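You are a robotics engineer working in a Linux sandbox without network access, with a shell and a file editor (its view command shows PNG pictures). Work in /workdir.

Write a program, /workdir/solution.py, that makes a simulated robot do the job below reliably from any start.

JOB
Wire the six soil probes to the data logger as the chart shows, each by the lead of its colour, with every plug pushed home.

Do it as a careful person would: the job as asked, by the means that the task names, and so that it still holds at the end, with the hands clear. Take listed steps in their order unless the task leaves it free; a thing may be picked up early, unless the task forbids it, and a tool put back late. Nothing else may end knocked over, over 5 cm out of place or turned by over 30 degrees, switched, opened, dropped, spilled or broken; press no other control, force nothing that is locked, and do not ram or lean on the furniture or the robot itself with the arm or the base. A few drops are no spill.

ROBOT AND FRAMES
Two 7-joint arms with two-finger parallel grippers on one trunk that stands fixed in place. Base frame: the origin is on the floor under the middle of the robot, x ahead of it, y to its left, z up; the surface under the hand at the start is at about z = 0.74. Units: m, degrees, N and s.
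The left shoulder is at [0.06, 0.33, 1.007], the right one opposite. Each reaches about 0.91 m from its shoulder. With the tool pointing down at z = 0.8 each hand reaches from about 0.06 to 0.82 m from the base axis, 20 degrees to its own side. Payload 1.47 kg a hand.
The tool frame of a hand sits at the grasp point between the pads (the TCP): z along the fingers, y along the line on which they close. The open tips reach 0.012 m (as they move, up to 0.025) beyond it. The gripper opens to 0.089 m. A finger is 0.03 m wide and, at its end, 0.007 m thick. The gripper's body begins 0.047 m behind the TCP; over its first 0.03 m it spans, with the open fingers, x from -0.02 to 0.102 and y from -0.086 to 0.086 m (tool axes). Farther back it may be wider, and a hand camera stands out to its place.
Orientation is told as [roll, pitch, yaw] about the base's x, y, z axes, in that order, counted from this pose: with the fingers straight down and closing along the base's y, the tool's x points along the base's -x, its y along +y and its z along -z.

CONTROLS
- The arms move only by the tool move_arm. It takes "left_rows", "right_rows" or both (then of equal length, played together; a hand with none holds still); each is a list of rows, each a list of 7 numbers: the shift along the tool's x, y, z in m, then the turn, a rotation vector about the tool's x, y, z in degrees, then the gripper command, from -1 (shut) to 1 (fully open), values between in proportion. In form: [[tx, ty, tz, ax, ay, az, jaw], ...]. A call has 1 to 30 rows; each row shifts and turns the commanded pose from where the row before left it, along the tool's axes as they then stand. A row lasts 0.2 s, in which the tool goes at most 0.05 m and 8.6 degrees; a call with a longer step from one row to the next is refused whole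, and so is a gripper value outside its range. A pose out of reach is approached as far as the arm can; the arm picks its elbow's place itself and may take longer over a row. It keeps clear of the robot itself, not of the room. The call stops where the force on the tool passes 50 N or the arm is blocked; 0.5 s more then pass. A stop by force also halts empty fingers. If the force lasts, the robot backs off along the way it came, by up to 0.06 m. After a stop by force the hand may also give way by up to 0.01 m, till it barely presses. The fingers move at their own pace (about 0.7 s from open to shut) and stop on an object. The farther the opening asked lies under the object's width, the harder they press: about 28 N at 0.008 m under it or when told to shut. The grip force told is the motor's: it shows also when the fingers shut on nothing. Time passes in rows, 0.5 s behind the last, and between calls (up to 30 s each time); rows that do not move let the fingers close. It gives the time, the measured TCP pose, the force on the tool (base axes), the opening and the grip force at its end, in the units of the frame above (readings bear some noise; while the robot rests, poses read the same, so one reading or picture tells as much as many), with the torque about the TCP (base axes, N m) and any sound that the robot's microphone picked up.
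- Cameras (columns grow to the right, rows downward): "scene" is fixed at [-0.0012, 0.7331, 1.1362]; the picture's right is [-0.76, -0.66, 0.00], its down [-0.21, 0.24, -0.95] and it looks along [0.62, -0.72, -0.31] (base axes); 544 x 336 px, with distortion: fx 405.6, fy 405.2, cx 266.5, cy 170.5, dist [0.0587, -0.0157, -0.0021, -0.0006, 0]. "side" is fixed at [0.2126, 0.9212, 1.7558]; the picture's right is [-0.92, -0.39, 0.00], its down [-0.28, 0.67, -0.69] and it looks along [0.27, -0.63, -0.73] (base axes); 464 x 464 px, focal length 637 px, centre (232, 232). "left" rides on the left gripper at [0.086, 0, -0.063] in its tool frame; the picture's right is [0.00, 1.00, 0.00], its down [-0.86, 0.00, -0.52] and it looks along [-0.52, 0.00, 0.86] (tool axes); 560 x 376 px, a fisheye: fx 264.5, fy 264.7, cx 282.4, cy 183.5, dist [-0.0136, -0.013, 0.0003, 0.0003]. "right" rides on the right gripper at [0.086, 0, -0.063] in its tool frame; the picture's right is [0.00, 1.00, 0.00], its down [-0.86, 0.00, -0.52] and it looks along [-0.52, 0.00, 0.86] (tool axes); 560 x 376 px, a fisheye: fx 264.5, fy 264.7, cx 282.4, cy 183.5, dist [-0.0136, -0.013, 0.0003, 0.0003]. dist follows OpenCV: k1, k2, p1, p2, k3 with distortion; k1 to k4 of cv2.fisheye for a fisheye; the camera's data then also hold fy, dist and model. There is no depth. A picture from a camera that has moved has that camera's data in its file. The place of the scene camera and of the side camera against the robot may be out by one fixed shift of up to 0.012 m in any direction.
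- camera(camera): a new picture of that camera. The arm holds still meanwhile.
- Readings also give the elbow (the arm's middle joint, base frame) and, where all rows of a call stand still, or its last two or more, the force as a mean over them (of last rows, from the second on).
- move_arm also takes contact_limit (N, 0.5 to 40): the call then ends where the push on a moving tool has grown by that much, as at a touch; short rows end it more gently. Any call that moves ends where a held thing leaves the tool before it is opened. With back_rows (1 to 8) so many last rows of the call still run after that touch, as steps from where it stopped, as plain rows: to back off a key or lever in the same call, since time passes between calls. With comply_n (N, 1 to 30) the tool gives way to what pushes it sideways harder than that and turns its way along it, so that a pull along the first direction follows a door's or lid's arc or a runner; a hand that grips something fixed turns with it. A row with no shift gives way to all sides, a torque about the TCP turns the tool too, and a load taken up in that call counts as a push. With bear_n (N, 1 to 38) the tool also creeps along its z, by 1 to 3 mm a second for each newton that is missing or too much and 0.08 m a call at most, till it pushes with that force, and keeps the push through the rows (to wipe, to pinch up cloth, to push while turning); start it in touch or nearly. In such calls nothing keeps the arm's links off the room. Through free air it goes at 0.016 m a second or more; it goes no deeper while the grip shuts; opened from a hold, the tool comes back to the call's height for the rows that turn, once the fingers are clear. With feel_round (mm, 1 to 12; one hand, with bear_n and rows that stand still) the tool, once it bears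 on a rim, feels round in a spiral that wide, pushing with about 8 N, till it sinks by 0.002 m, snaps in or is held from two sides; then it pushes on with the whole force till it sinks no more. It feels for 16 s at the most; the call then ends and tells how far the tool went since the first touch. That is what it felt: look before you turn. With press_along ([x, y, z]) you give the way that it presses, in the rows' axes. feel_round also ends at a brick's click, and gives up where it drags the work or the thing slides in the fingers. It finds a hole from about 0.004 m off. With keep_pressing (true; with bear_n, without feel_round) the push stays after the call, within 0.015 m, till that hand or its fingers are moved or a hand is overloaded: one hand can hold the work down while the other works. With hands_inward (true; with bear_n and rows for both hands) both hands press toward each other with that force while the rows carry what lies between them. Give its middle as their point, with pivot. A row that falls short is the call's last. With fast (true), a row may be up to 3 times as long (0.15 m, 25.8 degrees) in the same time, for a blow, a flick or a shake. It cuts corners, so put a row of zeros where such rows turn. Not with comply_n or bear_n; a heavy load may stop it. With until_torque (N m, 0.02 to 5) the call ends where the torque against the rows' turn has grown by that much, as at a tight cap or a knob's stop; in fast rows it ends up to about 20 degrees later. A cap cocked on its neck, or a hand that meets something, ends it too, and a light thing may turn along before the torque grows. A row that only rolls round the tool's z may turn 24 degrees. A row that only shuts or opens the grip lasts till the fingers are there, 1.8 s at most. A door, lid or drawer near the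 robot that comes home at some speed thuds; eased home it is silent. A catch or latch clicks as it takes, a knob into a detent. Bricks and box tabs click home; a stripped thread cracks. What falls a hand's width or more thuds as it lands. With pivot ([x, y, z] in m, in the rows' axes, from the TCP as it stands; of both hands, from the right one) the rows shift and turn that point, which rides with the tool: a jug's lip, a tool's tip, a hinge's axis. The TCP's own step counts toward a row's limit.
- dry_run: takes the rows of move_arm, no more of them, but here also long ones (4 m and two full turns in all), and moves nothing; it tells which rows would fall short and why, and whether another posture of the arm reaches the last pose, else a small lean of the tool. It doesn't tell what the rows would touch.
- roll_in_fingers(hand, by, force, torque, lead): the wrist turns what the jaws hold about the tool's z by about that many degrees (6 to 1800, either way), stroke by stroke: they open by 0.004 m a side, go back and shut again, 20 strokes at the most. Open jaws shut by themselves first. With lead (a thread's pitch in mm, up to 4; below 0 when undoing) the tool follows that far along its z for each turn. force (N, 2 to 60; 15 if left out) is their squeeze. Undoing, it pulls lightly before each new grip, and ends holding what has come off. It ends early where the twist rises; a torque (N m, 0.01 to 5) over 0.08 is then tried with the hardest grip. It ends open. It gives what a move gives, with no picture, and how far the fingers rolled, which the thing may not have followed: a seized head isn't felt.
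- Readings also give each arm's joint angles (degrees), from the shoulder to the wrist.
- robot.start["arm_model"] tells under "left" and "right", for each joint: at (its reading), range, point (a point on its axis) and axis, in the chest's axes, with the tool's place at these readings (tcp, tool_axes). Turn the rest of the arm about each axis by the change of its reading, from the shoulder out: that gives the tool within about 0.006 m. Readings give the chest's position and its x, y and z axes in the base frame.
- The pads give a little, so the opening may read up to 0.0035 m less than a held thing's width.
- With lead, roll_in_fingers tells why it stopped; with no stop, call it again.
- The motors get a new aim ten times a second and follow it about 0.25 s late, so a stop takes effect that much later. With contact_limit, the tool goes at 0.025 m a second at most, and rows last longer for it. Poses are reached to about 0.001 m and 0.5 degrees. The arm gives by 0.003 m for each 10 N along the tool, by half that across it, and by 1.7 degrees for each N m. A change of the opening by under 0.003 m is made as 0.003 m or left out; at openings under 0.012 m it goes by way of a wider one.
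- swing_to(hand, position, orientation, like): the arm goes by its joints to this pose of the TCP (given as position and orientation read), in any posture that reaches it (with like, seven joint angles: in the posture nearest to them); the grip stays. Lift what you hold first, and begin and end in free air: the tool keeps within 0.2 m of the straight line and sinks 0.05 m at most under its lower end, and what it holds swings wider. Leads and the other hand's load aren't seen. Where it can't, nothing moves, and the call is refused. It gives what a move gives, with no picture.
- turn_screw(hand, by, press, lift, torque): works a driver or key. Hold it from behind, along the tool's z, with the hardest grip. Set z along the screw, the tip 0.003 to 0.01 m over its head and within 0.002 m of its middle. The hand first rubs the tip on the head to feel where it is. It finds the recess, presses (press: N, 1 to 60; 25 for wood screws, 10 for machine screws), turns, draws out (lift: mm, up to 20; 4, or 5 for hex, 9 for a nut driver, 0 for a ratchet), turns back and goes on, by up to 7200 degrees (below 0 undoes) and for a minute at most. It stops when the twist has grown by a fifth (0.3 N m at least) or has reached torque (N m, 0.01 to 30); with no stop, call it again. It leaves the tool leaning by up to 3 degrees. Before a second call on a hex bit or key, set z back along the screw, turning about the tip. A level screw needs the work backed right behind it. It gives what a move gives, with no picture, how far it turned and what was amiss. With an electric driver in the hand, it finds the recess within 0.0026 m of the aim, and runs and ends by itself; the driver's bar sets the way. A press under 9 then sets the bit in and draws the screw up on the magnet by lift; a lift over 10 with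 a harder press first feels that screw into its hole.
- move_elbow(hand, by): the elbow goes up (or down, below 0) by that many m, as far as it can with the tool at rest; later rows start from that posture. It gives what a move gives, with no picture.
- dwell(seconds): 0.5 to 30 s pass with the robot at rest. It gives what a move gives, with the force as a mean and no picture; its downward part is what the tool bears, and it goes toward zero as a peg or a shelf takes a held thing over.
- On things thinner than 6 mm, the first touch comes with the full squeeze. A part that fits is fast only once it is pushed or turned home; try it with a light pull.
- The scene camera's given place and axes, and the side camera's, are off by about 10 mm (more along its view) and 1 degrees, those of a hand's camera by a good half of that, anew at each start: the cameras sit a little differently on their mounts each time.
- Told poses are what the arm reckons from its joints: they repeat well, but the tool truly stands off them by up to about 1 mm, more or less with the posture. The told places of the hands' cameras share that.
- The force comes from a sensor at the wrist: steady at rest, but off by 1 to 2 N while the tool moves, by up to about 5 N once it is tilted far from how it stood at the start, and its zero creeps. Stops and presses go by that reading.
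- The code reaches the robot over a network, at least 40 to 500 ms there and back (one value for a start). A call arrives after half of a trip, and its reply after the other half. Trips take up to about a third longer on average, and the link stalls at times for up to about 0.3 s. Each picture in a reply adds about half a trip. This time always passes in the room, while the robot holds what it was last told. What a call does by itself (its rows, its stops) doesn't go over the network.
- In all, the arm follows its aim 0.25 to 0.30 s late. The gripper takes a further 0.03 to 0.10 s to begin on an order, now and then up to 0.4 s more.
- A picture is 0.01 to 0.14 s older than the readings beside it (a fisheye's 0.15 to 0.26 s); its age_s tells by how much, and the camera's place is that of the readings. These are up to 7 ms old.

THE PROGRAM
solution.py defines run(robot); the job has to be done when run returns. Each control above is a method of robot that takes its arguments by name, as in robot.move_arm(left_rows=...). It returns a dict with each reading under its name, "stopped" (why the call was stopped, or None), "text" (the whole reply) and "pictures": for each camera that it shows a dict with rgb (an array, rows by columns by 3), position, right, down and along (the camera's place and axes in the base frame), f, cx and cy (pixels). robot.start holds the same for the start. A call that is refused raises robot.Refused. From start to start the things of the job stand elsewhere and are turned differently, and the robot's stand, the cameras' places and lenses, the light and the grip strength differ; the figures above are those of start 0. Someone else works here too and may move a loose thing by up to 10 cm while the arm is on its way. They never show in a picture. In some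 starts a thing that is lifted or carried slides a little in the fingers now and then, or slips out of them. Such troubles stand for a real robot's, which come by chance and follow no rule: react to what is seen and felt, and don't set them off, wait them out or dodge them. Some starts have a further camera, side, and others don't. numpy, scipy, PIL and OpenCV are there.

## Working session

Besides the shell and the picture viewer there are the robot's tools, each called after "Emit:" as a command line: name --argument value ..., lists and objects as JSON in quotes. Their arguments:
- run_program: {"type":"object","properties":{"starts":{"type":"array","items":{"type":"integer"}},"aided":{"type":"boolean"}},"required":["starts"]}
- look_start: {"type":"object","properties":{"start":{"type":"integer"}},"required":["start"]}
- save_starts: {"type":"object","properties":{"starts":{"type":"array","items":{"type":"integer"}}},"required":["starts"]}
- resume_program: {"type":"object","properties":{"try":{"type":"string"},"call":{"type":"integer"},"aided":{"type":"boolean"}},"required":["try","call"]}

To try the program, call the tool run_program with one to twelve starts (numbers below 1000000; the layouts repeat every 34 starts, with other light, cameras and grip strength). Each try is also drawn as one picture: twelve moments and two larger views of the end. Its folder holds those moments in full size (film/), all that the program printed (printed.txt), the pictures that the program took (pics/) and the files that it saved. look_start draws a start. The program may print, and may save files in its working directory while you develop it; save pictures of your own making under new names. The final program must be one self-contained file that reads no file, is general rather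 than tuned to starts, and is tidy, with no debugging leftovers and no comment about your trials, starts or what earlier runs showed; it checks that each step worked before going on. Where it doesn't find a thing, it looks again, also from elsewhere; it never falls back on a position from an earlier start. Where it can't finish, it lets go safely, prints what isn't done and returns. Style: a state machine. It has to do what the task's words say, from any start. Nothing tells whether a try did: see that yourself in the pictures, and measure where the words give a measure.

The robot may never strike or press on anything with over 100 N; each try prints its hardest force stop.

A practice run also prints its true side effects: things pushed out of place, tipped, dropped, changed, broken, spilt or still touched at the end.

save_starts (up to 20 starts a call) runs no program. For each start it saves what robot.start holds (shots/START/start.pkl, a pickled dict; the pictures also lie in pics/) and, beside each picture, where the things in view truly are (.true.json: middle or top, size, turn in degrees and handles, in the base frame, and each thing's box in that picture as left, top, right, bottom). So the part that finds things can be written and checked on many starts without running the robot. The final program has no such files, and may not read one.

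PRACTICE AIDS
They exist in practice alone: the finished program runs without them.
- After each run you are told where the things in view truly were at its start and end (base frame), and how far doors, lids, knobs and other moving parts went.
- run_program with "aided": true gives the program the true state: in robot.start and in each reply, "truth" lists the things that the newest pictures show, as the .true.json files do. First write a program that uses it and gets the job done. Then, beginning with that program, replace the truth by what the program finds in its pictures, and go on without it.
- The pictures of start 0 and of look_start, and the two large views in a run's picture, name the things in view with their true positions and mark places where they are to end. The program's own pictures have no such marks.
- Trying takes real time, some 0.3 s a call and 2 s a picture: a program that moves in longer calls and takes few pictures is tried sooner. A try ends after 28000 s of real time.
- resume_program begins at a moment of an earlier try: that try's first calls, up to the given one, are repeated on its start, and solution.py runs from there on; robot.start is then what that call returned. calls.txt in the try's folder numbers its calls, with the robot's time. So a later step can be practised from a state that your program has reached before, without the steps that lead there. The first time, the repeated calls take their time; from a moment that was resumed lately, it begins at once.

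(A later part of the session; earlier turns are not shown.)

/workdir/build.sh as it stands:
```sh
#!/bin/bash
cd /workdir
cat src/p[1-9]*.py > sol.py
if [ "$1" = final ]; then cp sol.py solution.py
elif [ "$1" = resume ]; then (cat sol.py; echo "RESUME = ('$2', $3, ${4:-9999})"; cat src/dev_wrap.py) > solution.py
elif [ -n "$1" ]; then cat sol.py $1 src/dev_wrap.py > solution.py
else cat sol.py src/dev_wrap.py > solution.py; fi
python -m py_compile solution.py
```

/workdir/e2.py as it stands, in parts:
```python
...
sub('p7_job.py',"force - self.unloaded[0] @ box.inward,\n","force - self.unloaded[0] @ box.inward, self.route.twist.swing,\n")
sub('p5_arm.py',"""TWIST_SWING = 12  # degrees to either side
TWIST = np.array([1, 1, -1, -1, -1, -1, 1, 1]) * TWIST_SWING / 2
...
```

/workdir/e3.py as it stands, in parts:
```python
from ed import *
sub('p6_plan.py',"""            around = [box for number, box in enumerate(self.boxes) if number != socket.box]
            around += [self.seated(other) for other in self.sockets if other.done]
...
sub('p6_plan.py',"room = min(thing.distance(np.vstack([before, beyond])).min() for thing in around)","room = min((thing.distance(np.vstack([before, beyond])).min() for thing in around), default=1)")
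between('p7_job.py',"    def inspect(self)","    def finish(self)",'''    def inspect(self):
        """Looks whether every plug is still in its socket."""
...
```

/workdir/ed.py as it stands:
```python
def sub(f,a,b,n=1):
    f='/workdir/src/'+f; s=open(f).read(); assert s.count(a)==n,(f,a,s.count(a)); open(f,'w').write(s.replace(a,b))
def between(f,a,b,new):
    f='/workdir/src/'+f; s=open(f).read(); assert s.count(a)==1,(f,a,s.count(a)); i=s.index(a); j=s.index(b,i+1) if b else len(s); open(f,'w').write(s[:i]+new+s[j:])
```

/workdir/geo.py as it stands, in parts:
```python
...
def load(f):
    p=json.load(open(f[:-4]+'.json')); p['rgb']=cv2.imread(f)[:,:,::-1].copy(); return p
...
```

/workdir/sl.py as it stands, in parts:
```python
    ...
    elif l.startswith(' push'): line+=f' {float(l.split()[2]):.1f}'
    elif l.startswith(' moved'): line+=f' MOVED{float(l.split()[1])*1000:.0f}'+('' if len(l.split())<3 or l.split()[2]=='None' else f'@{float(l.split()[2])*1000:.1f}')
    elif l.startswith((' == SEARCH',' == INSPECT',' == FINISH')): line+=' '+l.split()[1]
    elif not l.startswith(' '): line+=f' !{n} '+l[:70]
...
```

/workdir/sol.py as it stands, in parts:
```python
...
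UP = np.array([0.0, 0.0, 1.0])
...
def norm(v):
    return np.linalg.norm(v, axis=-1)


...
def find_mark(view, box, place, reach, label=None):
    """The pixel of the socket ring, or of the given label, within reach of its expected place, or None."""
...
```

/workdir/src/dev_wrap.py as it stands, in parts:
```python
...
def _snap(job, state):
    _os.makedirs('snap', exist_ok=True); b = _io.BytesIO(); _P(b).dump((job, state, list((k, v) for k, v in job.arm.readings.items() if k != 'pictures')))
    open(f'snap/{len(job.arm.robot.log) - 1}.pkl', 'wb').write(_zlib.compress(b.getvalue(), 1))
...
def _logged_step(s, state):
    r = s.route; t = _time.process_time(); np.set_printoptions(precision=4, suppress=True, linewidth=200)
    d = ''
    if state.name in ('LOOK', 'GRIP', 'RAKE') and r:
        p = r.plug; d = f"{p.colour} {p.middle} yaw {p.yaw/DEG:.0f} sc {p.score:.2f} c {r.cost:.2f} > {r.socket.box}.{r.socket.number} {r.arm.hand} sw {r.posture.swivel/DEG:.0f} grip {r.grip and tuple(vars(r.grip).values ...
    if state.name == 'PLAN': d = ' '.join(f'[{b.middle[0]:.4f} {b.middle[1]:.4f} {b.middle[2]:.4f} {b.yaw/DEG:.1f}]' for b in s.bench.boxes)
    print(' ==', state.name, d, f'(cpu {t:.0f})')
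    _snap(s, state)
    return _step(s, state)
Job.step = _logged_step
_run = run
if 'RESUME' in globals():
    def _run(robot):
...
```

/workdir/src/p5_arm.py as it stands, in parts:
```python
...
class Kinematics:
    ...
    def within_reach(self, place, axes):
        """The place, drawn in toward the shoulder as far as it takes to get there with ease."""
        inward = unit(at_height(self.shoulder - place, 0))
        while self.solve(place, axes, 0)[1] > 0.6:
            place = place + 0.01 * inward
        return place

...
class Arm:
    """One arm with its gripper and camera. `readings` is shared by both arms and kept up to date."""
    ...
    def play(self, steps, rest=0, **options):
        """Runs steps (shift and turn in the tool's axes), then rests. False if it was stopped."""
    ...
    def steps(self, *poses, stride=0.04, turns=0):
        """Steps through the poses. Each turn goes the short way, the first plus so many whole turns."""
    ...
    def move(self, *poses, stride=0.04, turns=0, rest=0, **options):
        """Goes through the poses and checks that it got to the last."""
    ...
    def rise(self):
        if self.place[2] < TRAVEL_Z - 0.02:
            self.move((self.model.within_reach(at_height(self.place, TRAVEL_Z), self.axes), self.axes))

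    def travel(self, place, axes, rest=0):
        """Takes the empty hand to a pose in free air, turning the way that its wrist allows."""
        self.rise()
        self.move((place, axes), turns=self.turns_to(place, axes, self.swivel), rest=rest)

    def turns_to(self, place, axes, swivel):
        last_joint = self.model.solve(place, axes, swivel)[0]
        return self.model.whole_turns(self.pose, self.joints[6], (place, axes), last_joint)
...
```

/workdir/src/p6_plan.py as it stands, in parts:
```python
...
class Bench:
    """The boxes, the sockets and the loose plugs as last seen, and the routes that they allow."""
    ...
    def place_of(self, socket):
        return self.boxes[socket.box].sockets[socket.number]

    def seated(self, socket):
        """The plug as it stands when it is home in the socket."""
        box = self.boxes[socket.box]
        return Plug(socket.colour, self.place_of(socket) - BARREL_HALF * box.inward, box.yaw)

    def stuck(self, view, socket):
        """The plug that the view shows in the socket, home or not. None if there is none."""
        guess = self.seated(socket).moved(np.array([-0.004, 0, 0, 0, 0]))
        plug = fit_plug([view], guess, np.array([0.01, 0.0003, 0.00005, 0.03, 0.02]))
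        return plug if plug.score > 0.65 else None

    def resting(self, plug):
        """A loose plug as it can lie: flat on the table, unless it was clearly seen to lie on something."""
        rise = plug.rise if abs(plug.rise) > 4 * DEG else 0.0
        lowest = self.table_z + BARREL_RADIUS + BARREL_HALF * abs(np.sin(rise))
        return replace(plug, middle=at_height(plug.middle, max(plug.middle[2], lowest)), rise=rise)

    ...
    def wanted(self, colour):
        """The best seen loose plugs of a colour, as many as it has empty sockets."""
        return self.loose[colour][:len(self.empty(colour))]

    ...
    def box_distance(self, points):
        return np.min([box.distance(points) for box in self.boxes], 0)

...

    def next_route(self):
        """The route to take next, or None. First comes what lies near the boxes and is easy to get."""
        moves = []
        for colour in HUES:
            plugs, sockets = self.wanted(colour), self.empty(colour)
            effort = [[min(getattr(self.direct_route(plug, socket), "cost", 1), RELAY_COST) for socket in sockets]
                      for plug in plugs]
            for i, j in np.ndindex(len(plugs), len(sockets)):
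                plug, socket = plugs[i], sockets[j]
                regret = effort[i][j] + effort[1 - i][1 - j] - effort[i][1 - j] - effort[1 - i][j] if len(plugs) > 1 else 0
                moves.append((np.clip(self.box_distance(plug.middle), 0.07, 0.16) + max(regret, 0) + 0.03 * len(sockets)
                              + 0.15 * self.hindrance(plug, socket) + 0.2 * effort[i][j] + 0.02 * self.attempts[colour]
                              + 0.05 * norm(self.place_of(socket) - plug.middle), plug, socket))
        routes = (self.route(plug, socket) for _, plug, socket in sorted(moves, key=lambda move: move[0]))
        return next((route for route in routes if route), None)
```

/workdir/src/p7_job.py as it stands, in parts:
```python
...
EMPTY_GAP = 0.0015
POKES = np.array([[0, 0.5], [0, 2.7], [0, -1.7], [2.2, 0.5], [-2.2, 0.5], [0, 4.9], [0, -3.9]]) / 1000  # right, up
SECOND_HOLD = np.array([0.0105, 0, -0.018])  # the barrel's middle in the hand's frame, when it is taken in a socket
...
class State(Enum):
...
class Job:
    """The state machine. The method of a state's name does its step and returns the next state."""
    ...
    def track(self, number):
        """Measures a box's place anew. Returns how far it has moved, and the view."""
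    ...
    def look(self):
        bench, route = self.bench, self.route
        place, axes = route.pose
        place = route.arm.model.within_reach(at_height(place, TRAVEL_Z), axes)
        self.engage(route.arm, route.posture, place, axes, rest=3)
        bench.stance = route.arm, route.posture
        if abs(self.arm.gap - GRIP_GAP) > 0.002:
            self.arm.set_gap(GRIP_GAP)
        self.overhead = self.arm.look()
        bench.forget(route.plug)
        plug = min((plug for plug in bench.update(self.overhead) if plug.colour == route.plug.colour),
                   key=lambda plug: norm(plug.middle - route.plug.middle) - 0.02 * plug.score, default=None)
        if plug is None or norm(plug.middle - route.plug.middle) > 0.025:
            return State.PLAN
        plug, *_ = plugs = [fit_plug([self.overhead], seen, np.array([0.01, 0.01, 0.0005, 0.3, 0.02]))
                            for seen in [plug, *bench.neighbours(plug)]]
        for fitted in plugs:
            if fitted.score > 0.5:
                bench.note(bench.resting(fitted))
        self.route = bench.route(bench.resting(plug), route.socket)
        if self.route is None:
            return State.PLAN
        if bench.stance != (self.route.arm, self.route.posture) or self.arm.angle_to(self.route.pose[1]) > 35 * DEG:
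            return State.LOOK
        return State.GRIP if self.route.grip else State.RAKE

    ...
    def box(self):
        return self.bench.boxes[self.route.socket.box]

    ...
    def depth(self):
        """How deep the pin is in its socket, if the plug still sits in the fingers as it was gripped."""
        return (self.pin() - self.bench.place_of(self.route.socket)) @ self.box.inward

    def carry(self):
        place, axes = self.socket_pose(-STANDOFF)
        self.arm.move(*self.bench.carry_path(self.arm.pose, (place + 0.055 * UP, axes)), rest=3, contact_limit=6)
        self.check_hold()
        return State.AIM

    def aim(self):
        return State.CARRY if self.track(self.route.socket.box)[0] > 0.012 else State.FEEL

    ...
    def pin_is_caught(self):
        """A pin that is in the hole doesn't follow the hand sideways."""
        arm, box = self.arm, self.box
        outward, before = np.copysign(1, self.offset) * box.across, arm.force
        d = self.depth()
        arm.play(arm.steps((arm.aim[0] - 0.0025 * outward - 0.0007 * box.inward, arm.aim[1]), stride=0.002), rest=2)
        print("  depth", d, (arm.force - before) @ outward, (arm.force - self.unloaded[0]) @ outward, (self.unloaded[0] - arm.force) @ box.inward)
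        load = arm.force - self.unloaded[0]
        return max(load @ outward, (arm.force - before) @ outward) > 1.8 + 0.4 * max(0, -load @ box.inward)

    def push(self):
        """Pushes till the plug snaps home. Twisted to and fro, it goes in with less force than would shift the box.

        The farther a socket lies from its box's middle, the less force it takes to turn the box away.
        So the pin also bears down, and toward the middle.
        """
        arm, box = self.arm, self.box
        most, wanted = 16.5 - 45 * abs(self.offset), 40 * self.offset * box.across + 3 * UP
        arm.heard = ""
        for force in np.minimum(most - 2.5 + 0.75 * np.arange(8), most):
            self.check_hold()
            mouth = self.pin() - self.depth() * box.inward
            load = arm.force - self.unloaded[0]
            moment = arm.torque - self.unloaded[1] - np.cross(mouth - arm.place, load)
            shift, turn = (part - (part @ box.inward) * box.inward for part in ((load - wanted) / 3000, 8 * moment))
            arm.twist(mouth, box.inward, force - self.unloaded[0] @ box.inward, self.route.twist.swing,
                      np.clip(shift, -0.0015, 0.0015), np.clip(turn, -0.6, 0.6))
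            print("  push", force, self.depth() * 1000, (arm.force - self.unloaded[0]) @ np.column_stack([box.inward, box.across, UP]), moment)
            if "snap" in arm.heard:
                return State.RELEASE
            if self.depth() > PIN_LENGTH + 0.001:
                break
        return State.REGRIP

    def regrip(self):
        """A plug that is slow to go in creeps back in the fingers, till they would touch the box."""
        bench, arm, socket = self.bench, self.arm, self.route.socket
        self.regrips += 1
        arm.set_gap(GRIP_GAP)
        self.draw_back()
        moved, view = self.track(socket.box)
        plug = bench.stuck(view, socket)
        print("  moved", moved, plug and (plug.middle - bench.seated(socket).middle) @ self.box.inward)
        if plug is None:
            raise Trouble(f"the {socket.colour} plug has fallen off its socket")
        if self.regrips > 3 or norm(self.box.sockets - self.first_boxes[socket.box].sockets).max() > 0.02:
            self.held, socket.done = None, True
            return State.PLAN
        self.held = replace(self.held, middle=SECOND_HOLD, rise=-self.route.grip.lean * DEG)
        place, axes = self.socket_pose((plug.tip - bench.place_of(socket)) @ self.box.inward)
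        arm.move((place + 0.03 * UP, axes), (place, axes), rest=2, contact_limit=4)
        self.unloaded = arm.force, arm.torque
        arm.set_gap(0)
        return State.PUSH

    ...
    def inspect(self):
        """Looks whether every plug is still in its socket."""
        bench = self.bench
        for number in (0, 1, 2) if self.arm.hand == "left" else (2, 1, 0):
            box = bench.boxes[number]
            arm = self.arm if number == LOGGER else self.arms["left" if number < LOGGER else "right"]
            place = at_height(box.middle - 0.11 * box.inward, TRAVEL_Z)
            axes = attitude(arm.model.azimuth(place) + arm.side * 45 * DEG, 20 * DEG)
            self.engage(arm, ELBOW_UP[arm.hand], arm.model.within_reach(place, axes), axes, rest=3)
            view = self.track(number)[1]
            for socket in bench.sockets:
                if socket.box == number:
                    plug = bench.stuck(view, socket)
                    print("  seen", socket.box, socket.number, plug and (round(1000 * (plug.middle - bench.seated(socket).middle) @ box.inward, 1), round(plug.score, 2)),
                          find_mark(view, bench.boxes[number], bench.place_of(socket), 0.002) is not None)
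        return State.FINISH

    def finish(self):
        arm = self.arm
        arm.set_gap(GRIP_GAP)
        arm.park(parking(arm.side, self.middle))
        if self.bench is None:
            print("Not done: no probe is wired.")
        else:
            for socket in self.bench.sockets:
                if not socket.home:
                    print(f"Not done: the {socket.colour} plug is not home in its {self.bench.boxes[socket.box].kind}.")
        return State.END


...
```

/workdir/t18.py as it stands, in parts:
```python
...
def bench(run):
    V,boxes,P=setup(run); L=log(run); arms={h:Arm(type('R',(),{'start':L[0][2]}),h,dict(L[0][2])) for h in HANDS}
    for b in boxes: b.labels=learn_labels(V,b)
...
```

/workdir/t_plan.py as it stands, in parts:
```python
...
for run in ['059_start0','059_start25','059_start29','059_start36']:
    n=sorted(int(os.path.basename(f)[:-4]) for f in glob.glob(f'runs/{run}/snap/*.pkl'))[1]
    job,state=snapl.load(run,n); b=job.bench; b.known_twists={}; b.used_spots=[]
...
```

```bash
cd /workdir
ls shots | head -3; ls shots/25 shots/25/pics; python -c "
import json
d=json.load(open('shots/25/pics/000_side.true.json')) if __import__('os').path.exists('shots/25/pics/000_side.true.json') else None
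print(json.dumps(d)[:1500])"; cat mont.py | head -30; ls runs | tail -8
```

```text
0
1
10
shots/25:
pics
start.pkl

shots/25/pics:
000_left.json
000_left.png
000_left.true.json
000_right.json
000_right.png
000_right.true.json
000_scene.json
000_scene.png
000_scene.true.json
000_side.json
000_side.png
000_side.true.json
{"time_s": 0.0, "things": [{"name": "probe lead", "centre": [0.442, 0.325, 0.743], "corners": [[0.478, 0.442, 0.742], [0.448, 0.445, 0.742], [0.407, 0.191, 0.746], [0.44, 0.19, 0.746]], "top_z": 0.746, "box": [163, 312, 240, 393]}, {"name": "probe plug", "centre": [0.404, 0.168, 0.746], "size": [0.013, 0.013, 0.052], "yaw": 170.0, "tilt": 90, "foot_top_z": [0.74, 0.753], "box": [238, 303, 250, 317]}, {"name": "probe plug", "centre": [0.441, 0.166, 0.746], "size": [0.013, 0.013, 0.052], "yaw": -179.0, "tilt": 90, "foot_top_z": [0.739, 0.754], "box": [226, 297, 236, 312]}, {"name": "probe lead", "centre": [0.45, 0.186, 0.742], "corners": [[0.478, 0.052, 0.746], [0.457, 0.308, 0.742], [0.428, 0.306, 0.742], [0.44, 0.05, 0.746]], "top_z": 0.746, "box": [198, 269, 252, 351]}, {"name": "probe plug", "centre": [0.441, 0.026, 0.746], "size": [0.013, 0.013, 0.052], "yaw": 106.0, "tilt": 90, "foot_top_z": [0.74, 0.753], "box": [250, 261, 258, 274]}, {"name": "probe plug", "centre": [0.479, 0.028, 0.746], "size": [0.013, 0.013, 0.052], "yaw": 39.0, "tilt": 90, "foot_top_z": [0.74, 0.753], "box": [237, 257, 245, 271]}, {"name": "probe lead", "centre": [0.565, 0.286, 0.742], "corners": [[0.598, 0.151, 0.746], [0.565, 0.409, 0.742], [0.539, 0.406, 0.742], [0.56, 0.151, 0.746]], "top_z": 0.746, "box": [137, 280, 193, 365]}, {"name": "probe plug", "centre": [0.56, 0.127, 0.746], "size": [0.013, 0.013, 0.052], "yaw": 170.0, "tilt": 90, "foot_top_z": [0.74, 0.753], "box":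 [192, 271, 202, 286]}
import sys,cv2,numpy as np
# usage: mont.py out cols scale files...
out=sys.argv[1]; cols=int(sys.argv[2]); sc=float(sys.argv[3]); fs=sys.argv[4:]
ims=[]
for f in fs:
    crop=None
    if ':' in f:
        f,c=f.split(':'); crop=list(map(int,c.split(',')))
    im=cv2.imread(f)
    if crop: im=im[crop[1]:crop[3],crop[0]:crop[2]]
    im=cv2.resize(im,None,fx=sc,fy=sc,interpolation=cv2.INTER_CUBIC if sc>=1 else cv2.INTER_AREA)
    cv2.putText(im,f[-28:],(3,12),0,0.4,(0,255,255),1)
    ims.append(im)
h=max(i.shape[0] for i in ims); w=max(i.shape[1] for i in ims)
rows=(len(ims)+cols-1)//cols
M=np.zeros((rows*h,cols*w,3),np.uint8)
for k,i in enumerate(ims):
    r,c=divmod(k,cols); M[r*h:r*h+i.shape[0],c*w:c*w+i.shape[1]]=i
cv2.imwrite(out,M)
059_start29
059_start36
060_start0
061_start0
062_start25
062_start29
062_start36
063_start36
```

```bash
cd /workdir && fs=""; for s in 1 3 4 5 6 7 8 10 11 12 13 17 18 19 21 22; do [ -f shots/$s/pics/000_side.png ] && fs="$fs shots/$s/pics/000_side.png:60,160,400,464"; done; echo $fs | wc -w; python mont.py v/a.png 4 1.3 $fs
```

```text
16
```

View /workdir/v/a.png

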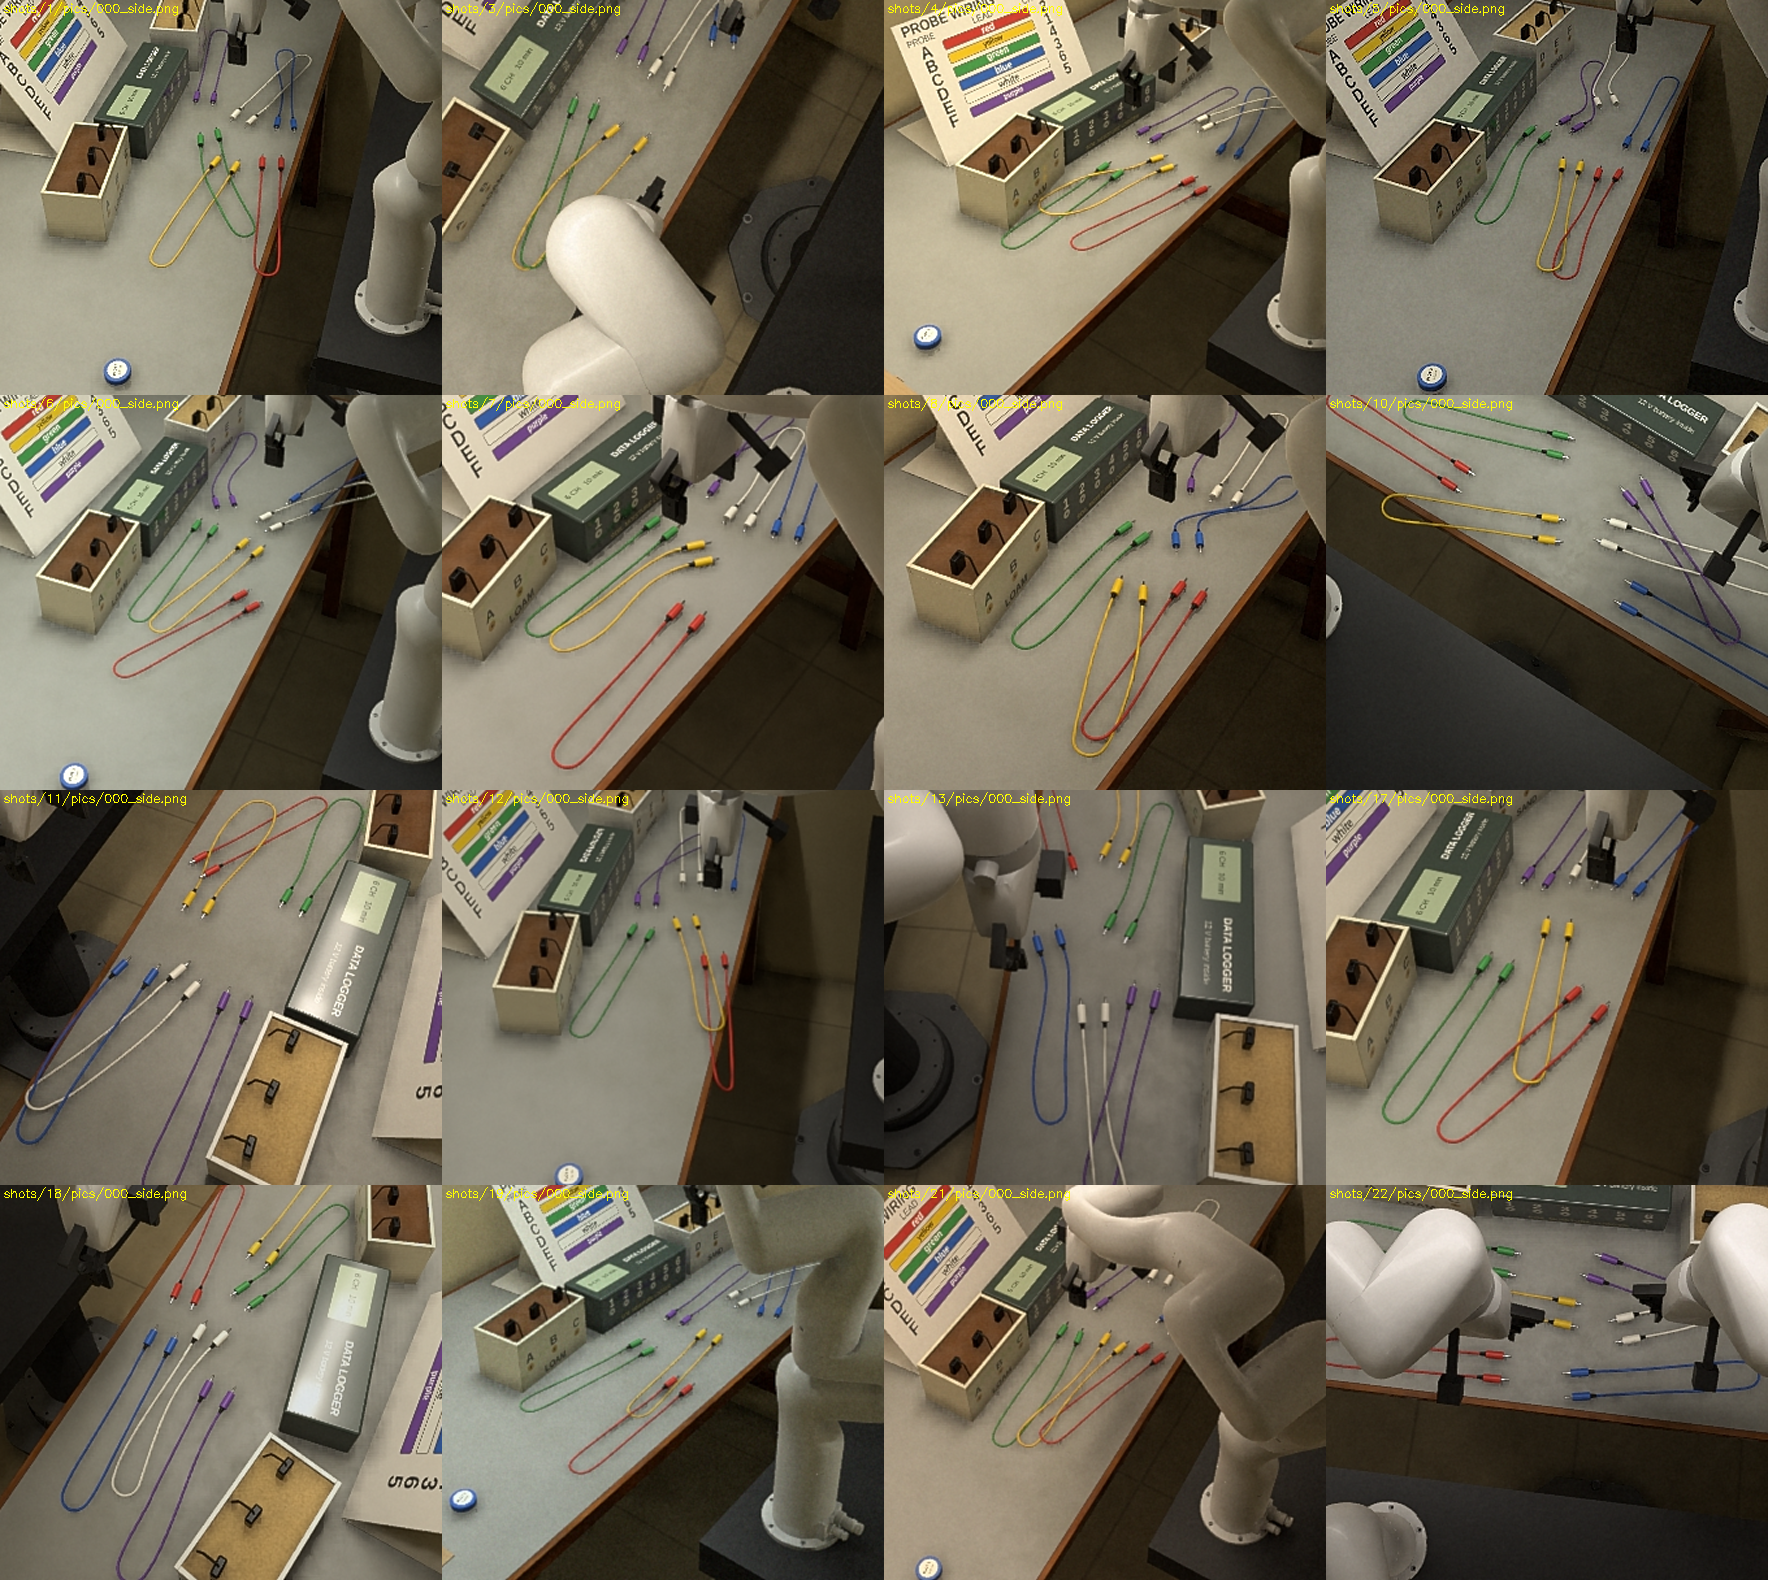

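```bash
cd /workdir && cat snapl.py && cat > t_second.py <<'E'
import sys,re,glob,os
import numpy as np
from snapl import *
for run in sys.argv[1:]:
    L=open(f'runs/{run}/out.txt').read().split('\n')
    calls=sorted(int(os.path.basename(f)[:-4]) for f in glob.glob(f'runs/{run}/snap/*.pkl'))
    job=None
    for c in calls:
        job,st=load(run,c)
        if job.bench: break
    first={c:[p for p in job.bench.loose[c]] for c in job.bench.loose}
    print(run,'logger',job.bench.boxes[1].middle.round(3))
    n=0; grips={}
    for l in L:
        m=re.match(r'  #(\d+)',l)
        if m: n=int(m.group(1))
        l=re.sub(r' +',' ',l)
        m=re.match(r' == GRIP (\w+) \[ ?(\S+) (\S+) \S+ ?\] yaw (\S+) sc (\S+) c (\S+) > (\S+) (\w)\w+ sw (\S+) grip (.*?) roll (\S+)( spot)?',l)
        if m:
            g=m.groups(); grips.setdefault(g[0],[]).append((round(float(g[1]),3),round(float(g[2]),3),int(g[3]),g[6]+g[7]+('R' if g[11] else '')))
    for c in first:
        print(' ',c,[(round(float(p.middle[0]),3),round(float(p.middle[1]),3),round(float(p.yaw)*57.3)) for p in first[c]],'->',grips.get(c,[])[:4])
E
python t_second.py 062_start25 062_start29 062_start36
```

```text
import sys, types, pickle, zlib, io
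from dev import *
import sol
def load(run, call):
    g = dict(vars(sol)); g['__name__'] = 'sol'
    src = open('/workdir/src/dev_wrap.py').read().split('_step = Job.step')[0]
    exec(src, g)
    class R: Refused = Exception
    return g['_unsnap'](R(), run, call)
062_start25 logger [0.648 0.007 0.784]
  red [(0.44, 0.169, -90), (0.404, 0.17, -100)] -> [(0.403, 0.168, -96, '0.0l'), (0.442, 0.17, -93, '1.1lR'), (0.392, 0.139, -109, '1.1r')]
  yellow [(0.44, 0.029, -90), (0.479, 0.031, -90)] -> [(0.478, 0.032, -87, '0.1lR'), (0.441, 0.027, -85, '0.1lR'), (0.441, 0.027, -85, '1.0lR'), (0.441, 0.027, -85, '1.0lR')]
  green [(0.56, 0.13, -90), (0.599, 0.131, -90)] -> [(0.559, 0.129, -90, '0.2l'), (0.599, 0.13, -89, '1.3rR'), (0.559, 0.092, -88, '1.3r')]
  blue [(0.389, -0.137, 110), (0.431, -0.136, 90)] -> [(0.431, -0.135, 95, '1.2l'), (0.558, 0.073, 4, '1.2r'), (0.534, 0.114, 18, '1.2l'), (0.56, -0.055, -13, '1.2r')]
  purple [(0.564, -0.089, 70), (0.599, -0.097, 70)] -> [(0.563, -0.089, 75, '2.2r'), (0.578, -0.106, 82, '1.4l')]
  white [(0.566, 0.001, 90), (0.606, 0.004, 90)] -> [(0.553, -0.022, 72, '1.5l'), (0.606, -0.015, 73, '2.1lR'), (0.557, -0.007, 77, '2.1r')]
062_start29 logger [0.578 0.154 0.784]
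  red [(0.322, 0.169, -100), (0.362, 0.157, -100)] -> [(0.358, 0.162, -87, '1.1l'), (0.323, 0.163, -106, '0.0l')]
  yellow [(0.433, 0.319, -100), (0.473, 0.318, -90)] -> [(0.474, 0.316, -95, '1.0l'), (0.476, 0.316, -50, '0.1lR'), (0.463, 0.261, -54, '0.1l')]
  green [(0.467, 0.178, -70), (0.431, 0.165, -70)] -> [(0.471, 0.179, -67, '0.2l'), (0.435, 0.165, -61, '1.3l')]
  blue [(0.376, 0.057, 90), (0.338, 0.064, 100)] -> [(0.375, 0.089, 122, '2.0l'), (0.339, 0.129, 134, '1.2l')]
  purple [(0.508, 0.058, 90), (0.547, 0.057, 90)] -> [(0.524, 0.058, 86, '1.4lR'), (0.464, 0.118, 89, '1.4l'), (0.493, 0.085, 106, '2.2r'), (0.493, 0.086, 106, '2.2rR')]
  white [(0.458, 0.039, 90), (0.419, 0.037, 90)] -> [(0.456, 0.041, 92, '2.1l'), (0.42, 0.012, 90, '1.5l')]
062_start36 logger [0.617 0.055 0.785]
  red [(0.382, 0.239, -120), (0.419, 0.217, -130)] -> [(0.383, 0.24, -115, '0.0l'), (0.429, 0.223, -113, '1.1l')]
  yellow [(0.433, 0.068, -90), (0.469, 0.073, -100)] -> [(0.469, 0.07, -98, '1.0l'), (0.432, 0.067, -91, '0.1l')]
  green [(0.548, 0.125, -90), (0.581, 0.13, -80)] -> [(0.547, 0.125, -90, '0.2l'), (0.565, 0.128, -77, '1.3r')]
  blue [(0.374, -0.062, 80), (0.41, -0.071, 80)] -> [(0.413, -0.07, 77, '1.2l')]
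  purple [(0.568, -0.056, 80), (0.529, -0.053, 80)] -> [(0.529, -0.053, 86, '2.2r'), (0.566, -0.083, 82, '1.4lR'), (0.504, -0.078, 80, '1.4l')]
  white [(0.484, -0.14, 80), (0.523, -0.145, 80)] -> [(0.522, -0.141, 82, '1.5l'), (0.479, -0.113, 52, '2.1r'), (0.577, -0.172, 3, '2.1r')]
```

```bash
cd /workdir && grep -h "seen" runs/062_start*/out.txt; python sl.py 062_start29; python sl.py 062_start36
```

```text
  seen 0 0 (np.float64(-0.6), 0.99) False
  seen 0 1 (np.float64(1.3), 0.99) False
  seen 0 2 (np.float64(0.5), 0.96) False
  seen 1 1 (np.float64(-0.2), 0.97) False
  seen 1 0 (np.float64(0.9), 0.98) False
  seen 1 3 (np.float64(1.2), 0.96) False
  seen 1 2 (np.float64(-4.1), 1.01) False
  seen 1 4 (np.float64(0.5), 0.98) False
  seen 1 5 (np.float64(0.8), 1.06) False
  seen 2 0 (np.float64(0.2), 0.95) False
  seen 2 2 (np.float64(0.7), 0.95) False
  seen 2 1 (np.float64(1.2), 1.05) False
boxes [(0.612, 0.432, 0.1), (0.578, 0.154, -1.4), (0.574, -0.111, -9.9)]
40 purple 0.547,0.057,87 c0.25 >2.2 r-60 RAKE
52 purple 0.524,0.058,86 c0.19 >1.4 l10 (0,-16,9,0) relay
66 purple 0.464,0.118,89 c0.15 >1.4 l10 (3,0,9,-4) d6.0(3.6|1) 9.7 SNAP 13.9 BOX1 +2 +1 -0.1
88 purple 0.493,0.085,106 c0.06 >2.2 r-60 (7,0,9,0) r7/12 !94 GRIP: the fingers don't get the purple plug alone
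98 purple 0.493,0.086,106 c0.23 >2.2 r-60 (0,0,-32,0) relay
112 purple 0.394,0.121,122 c0.05 >2.2 r-60 (7,0,9,0) r7/12 d6.2(2.0|-2) 10.7 11.7 SNAP 14.8
136 yellow 0.474,0.316,-95 c0.01 >1.0 l-60 (3,0,9,0) d1.5(2.6|0) 8.5 11.0 11.9 SNAP 15.8 BOX1 -2 +0 -0.1
159 green 0.471,0.179,-67 c0.02 >0.2 l-60 (7,0,9,0) r-7/12 d4.6(4.9|2) 8.9 11.5 SNAP 13.4
182 green 0.435,0.165,-61 c0.03 >1.3 l-60 (7,0,9,0) d4.2(3.6|1) 10.2 SNAP 14.2
204 white 0.456,0.041,92 c0.01 >2.1 l10 (7,0,9,0) d6.0(3.7|1) 9.7 10.7 SNAP 14.9
230 yellow 0.476,0.316,-50 c0.18 >0.1 l-60 (0,0,-5,0) relay
244 yellow 0.463,0.261,-54 c0.01 >0.1 l-60 (7,0,9,0) d2.4(4.6|2) 8.5 SNAP 12.7
265 red 0.358,0.162,-87 c0.04 >1.1 l-60 (3,0,9,0) d5.7(2.8|1) 9.3 SNAP 12.9
293 white 0.420,0.012,90 c0.03 >1.5 l10 (3,7,9,0) d-0.2(-0.2|0) d5.2(3.4|1) 8.2 9.3 SNAP 13.3
319 red 0.323,0.163,-106 c0.04 >0.0 l-60 (7,0,9,0) d2.9(3.7|1) 8.3 SNAP 12.1 !339 LOOK: the left arm was stopped in a swing
344 blue 0.375,0.089,122 c0.02 >2.0 l10 (7,0,9,0) r7/12 d-1.4(1.8|1) d0.5(2.8|-1) 4.3 4.9 6.9 7.7 SNAP 11.9
371 blue 0.339,0.129,134 c0.03 >1.2 l10 (3,0,9,0) r7/12 d5.3(1.6|-3) d-1.1(0.2|0) d-1.2(0.3|0) d3.5(4.1|2) 12.0 18.2 MOVED10@-4.0 BOX1 +11 -15 -1.7 INSPECT FINISH !412 Not done: the blue plug is not home in its logger.
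boxes [(0.632, 0.324, 0.9), (0.617, 0.054, -3.9), (0.66, -0.215, -0.6)]
39 green 0.547,0.125,-90 c0.05 >0.2 l-60 (12,0,9,0) d5.3(2.1|-3) 9.2 SNAP 13.1
65 green 0.565,0.128,-77 c0.05 >1.3 r-25 (3,7,9,0) r-7/12 d4.2(4.1|1) SNAP 13.5
86 purple 0.529,-0.053,86 c0.02 >2.2 r-60 (7,0,9,0) d4.4(3.5|-1) 8.6 10.0 SNAP 13.2
112 purple 0.566,-0.083,82 c0.19 >1.4 l10 (0,-20,9,0) relay
126 purple 0.504,-0.078,80 c0.01 >1.4 l10 (3,0,9,0) d3.6(3.0|1) 9.1 SNAP 13.7
147 white 0.522,-0.141,82 c0.01 >1.5 l10 (3,0,9,0) d3.7(3.3|1) 8.5 9.5 SNAP 13.6
174 white 0.479,-0.113,52 c0.04 >2.1 r-60 (7,0,9,0) !184 CARRY: the right arm was stopped on its way
190 white 0.577,-0.172,3 c0.03 >2.1 r-60 (7,0,9,0) d5.5(4.2|3) 11.5 SNAP 15.2
213 yellow 0.469,0.070,-98 c0.05 >1.0 l-60 (12,0,9,0) d3.6(3.4|2) 8.0 9.2 9.7 10.3 11.0 11.1 13.2 SNAP 15.1
240 yellow 0.432,0.067,-91 c0.01 >0.1 l-60 (7,0,9,0) d5.1(2.0|-3) SNAP 12.5
260 red 0.383,0.240,-115 c0.01 >0.0 l-60 (7,0,9,0) d4.7(3.8|1) 8.1 SNAP 12.6
282 red 0.429,0.223,-113 c0.03 >1.1 l-60 (7,0,9,0) d5.5(2.3|-4) 8.3 9.1 9.7 SNAP 13.8
306 blue 0.413,-0.070,77 c0.02 >1.2 l10 (3,0,9,0) d4.2(2.8|1) SNAP 12.5 SEARCH SEARCH SEARCH SEARCH SEARCH SEARCH SEARCH FINISH !384 Not done: the blue plug is not home in its planter.
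```

```bash
cd /workdir && mkdir -p bak/c8 && cp src/*.py bak/c8/ && cat > e1.py <<'E'
from ed import *
sub('p5_arm.py','''        self.rise()
        place = np.array([0.48, 0.08 * self.side, 0.98])
''','''        self.rise()
        clear = np.array([min(self.place[0], 0.46), self.place[1], max(self.place[2], 0.99)])  # of the tall planters
        self.move((self.model.within_reach(clear, self.axes), self.axes))
        place = np.array([0.48, 0.08 * self.side, 0.98])
''')
sub('p7_job.py',"(place + 0.055 * UP, axes)), rest=3, contact_limit=6)","(place + 0.055 * UP, axes)), rest=3, contact_limit=9)")
sub('p7_job.py',"[0, 4.9], [0, -3.9]]) / 1000  # right, up","[0, 4.9], [0, -3.9], [0, 0.5]]) / 1000")
sub('p7_job.py',"POKES = np.array(","POKES = np.array(  # to the right and up\n    ")
between('p7_job.py',"        d = self.depth()\n","\n    def push(self)",'''        arm.play(arm.steps((arm.aim[0] - 0.0032 * outward - 0.0007 * box.inward, arm.aim[1]), stride=0.002), rest=2)
        load = arm.force - self.unloaded[0]
        return max(load @ outward, (arm.force - before) @ outward) > 1.5 + 0.15 * max(0, -load @ box.inward)
''')
between('p7_job.py','            print("  push"','            if "snap"','')
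between('p7_job.py','        print("  moved"','        if plug is None','')
sub('p7_job.py',"        moved, view = self.track(socket.box)\n        plug = bench.stuck(view, socket)","        plug = bench.stuck(self.track(socket.box)[1], socket)")
between('p7_job.py','''            for socket in bench.sockets:
                if socket.box == number:''','\n    def finish','''            for socket in bench.sockets:
                if socket.box == number and bench.is_bare(view, socket):
                    socket.done = socket.home = False
        return State.FINISH if all(socket.done for socket in bench.sockets) else State.PLAN
''')
sub('p6_plan.py','''    def resting(self, plug):''','''    def is_bare(self, view, socket):
        """Whether the view shows the socket with no plug in it."""
        return (self.stuck(view, socket) is None
                and find_mark(view, self.boxes[socket.box], self.place_of(socket), 0.002) is not None)

    def resting(self, plug):''')
sub('p6_plan.py','''    def next_route(self):
        """The route to take next, or None. First comes what lies near the boxes and is easy to get."""
''','''    def endangers(self, plug):
        """Whether the lead's other plug lies nearer the table's edge, so that the lead could push it off."""
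        return any(self.box_distance(other.middle) > 0.17 and other.middle[0] < plug.middle[0] - 0.01
                   for other in self.wanted(plug.colour))

    def next_route(self):
        """The route to take next, or None. First comes what lies near the boxes and is easy to get."""
''')
sub('p6_plan.py',"+ 0.05 * norm(self.place_of(socket) - plug.middle), plug, socket))","+ 0.05 * norm(self.place_of(socket) - plug.middle) + 0.3 * self.endangers(plug), plug, socket))")
s=open('src/dev_wrap.py').read()
s=s.replace("_run = run\n",'''_caught, _twist, _stuck, _track = Job.pin_is_caught, Arm.twist, Bench.stuck, Job.track
def _pin(s):
    global _job; _job = s
    d, b, o = s.depth(), s.arm.force, np.copysign(1, s.offset) * s.box.across; r = _caught(s); f = s.arm.force
    print('  depth', d, (f - b) @ o, (f - s.unloaded[0]) @ o, (s.unloaded[0] - f) @ s.box.inward); return r
def _tw(s, point, along, force, *a):
    _twist(s, point, along, force, *a); j = _job
    print('  push', force, j.depth() * 1000, (s.force - j.unloaded[0]) @ np.column_stack([j.box.inward, j.box.across, UP]))
def _st(s, view, socket):
    p = _stuck(s, view, socket); print('  seen', socket.box, socket.number, p and f'{1000 * (p.middle - s.seated(socket).middle) @ s.boxes[socket.box].inward:.1f} {p.score:.2f}'); return p
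def _tr(s, n):
    global _job; _job = s
    r = _track(s, n); print('  moved', r[0]); return r
Job.pin_is_caught, Arm.twist, Bench.stuck, Job.track = _pin, _tw, _st, _tr
_run = run
''')
s=s.replace("    _snap(s, state)\n","    global _job; _job = s\n    _snap(s, state)\n")
open('src/dev_wrap.py','w').write(s)
s=open('sl.py').read()
s=s.replace("""    elif l.startswith(' moved'): line+=f' MOVED{float(l.split()[1])*1000:.0f}'+('' if len(l.split())<3 or l.split()[2]=='None' else f'@{float(l.split()[2])*1000:.1f}')""","""    elif l.startswith(' moved'): line+=f' MOVED{float(l.split()[1])*1000:.0f}' if float(l.split()[1])>0.004 else ''
    elif l.startswith(' seen'): line+=' @'+l.split()[3]""")
s=s.replace("' == SEARCH',","' == SEARCH',' == REGRIP',")
open('sl.py','w').write(s)
E
python e1.py && ./build.sh && grep -n "POKES = " -A2 src/p7_job.py && python - <<'E'
import json,glob,numpy as np
for s in range(34):
    f=[g for g in glob.glob(f'/workdir/shots/{s}/pics/*.true.json')]
    P={}
    for g in f:
        for t in json.load(open(g))['things']:
            P[(t['name'],tuple(t.get('centre',[])))]=t
    names=set(k[0] for k in P)
    xs=[k[1][0] for k in P if k[0]=='probe plug']
    print(s,round(min(xs),3),round(max(xs),3),names-{'probe plug','probe lead'},end=' | ')
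E
```

```text
10:POKES = np.array(  # to the right and up
11-    [[0, 0.5], [0, 2.7], [0, -1.7], [2.2, 0.5], [-2.2, 0.5], [0, 4.9], [0, -3.9], [0, 0.5]]) / 1000
12-SECOND_HOLD = np.array([0.0105, 0, -0.018])  # the barrel's middle in the hand's frame, when it is taken in a socket
0 0.425 0.566 set() | 1 0.317 0.496 set() | 2 0.375 0.58 set() | 3 0.455 0.64 set() | 4 0.369 0.566 set() | 5 0.365 0.604 set() | 6 0.373 0.585 set() | 7 0.422 0.626 set() | 8 0.444 0.624 set() | 9 0.422 0.639 set() | 10 0.328 0.534 set() | 11 0.363 0.596 set() | 12 0.416 0.613 set() | 13 0.434 0.585 set() | 14 0.357 0.585 set() | 15 0.505 0.649 set() | 16 0.425 0.664 set() | 17 0.42 0.614 set() | 18 0.339 0.474 set() | 19 0.391 0.566 set() | 20 0.321 0.553 set() | 21 0.326 0.531 set() | 22 0.317 0.542 set() | 23 0.422 0.614 set() | 24 0.422 0.632 set() | 25 0.389 0.603 set() | 26 0.332 0.532 set() | 27 0.377 0.579 set() | 28 0.322 0.491 set() | 29 0.321 0.471 set() | 30 0.315 0.535 set() | 31 0.371 0.579 set() | 32 0.378 0.548 set() | 33 0.388 0.577 set() | 
```

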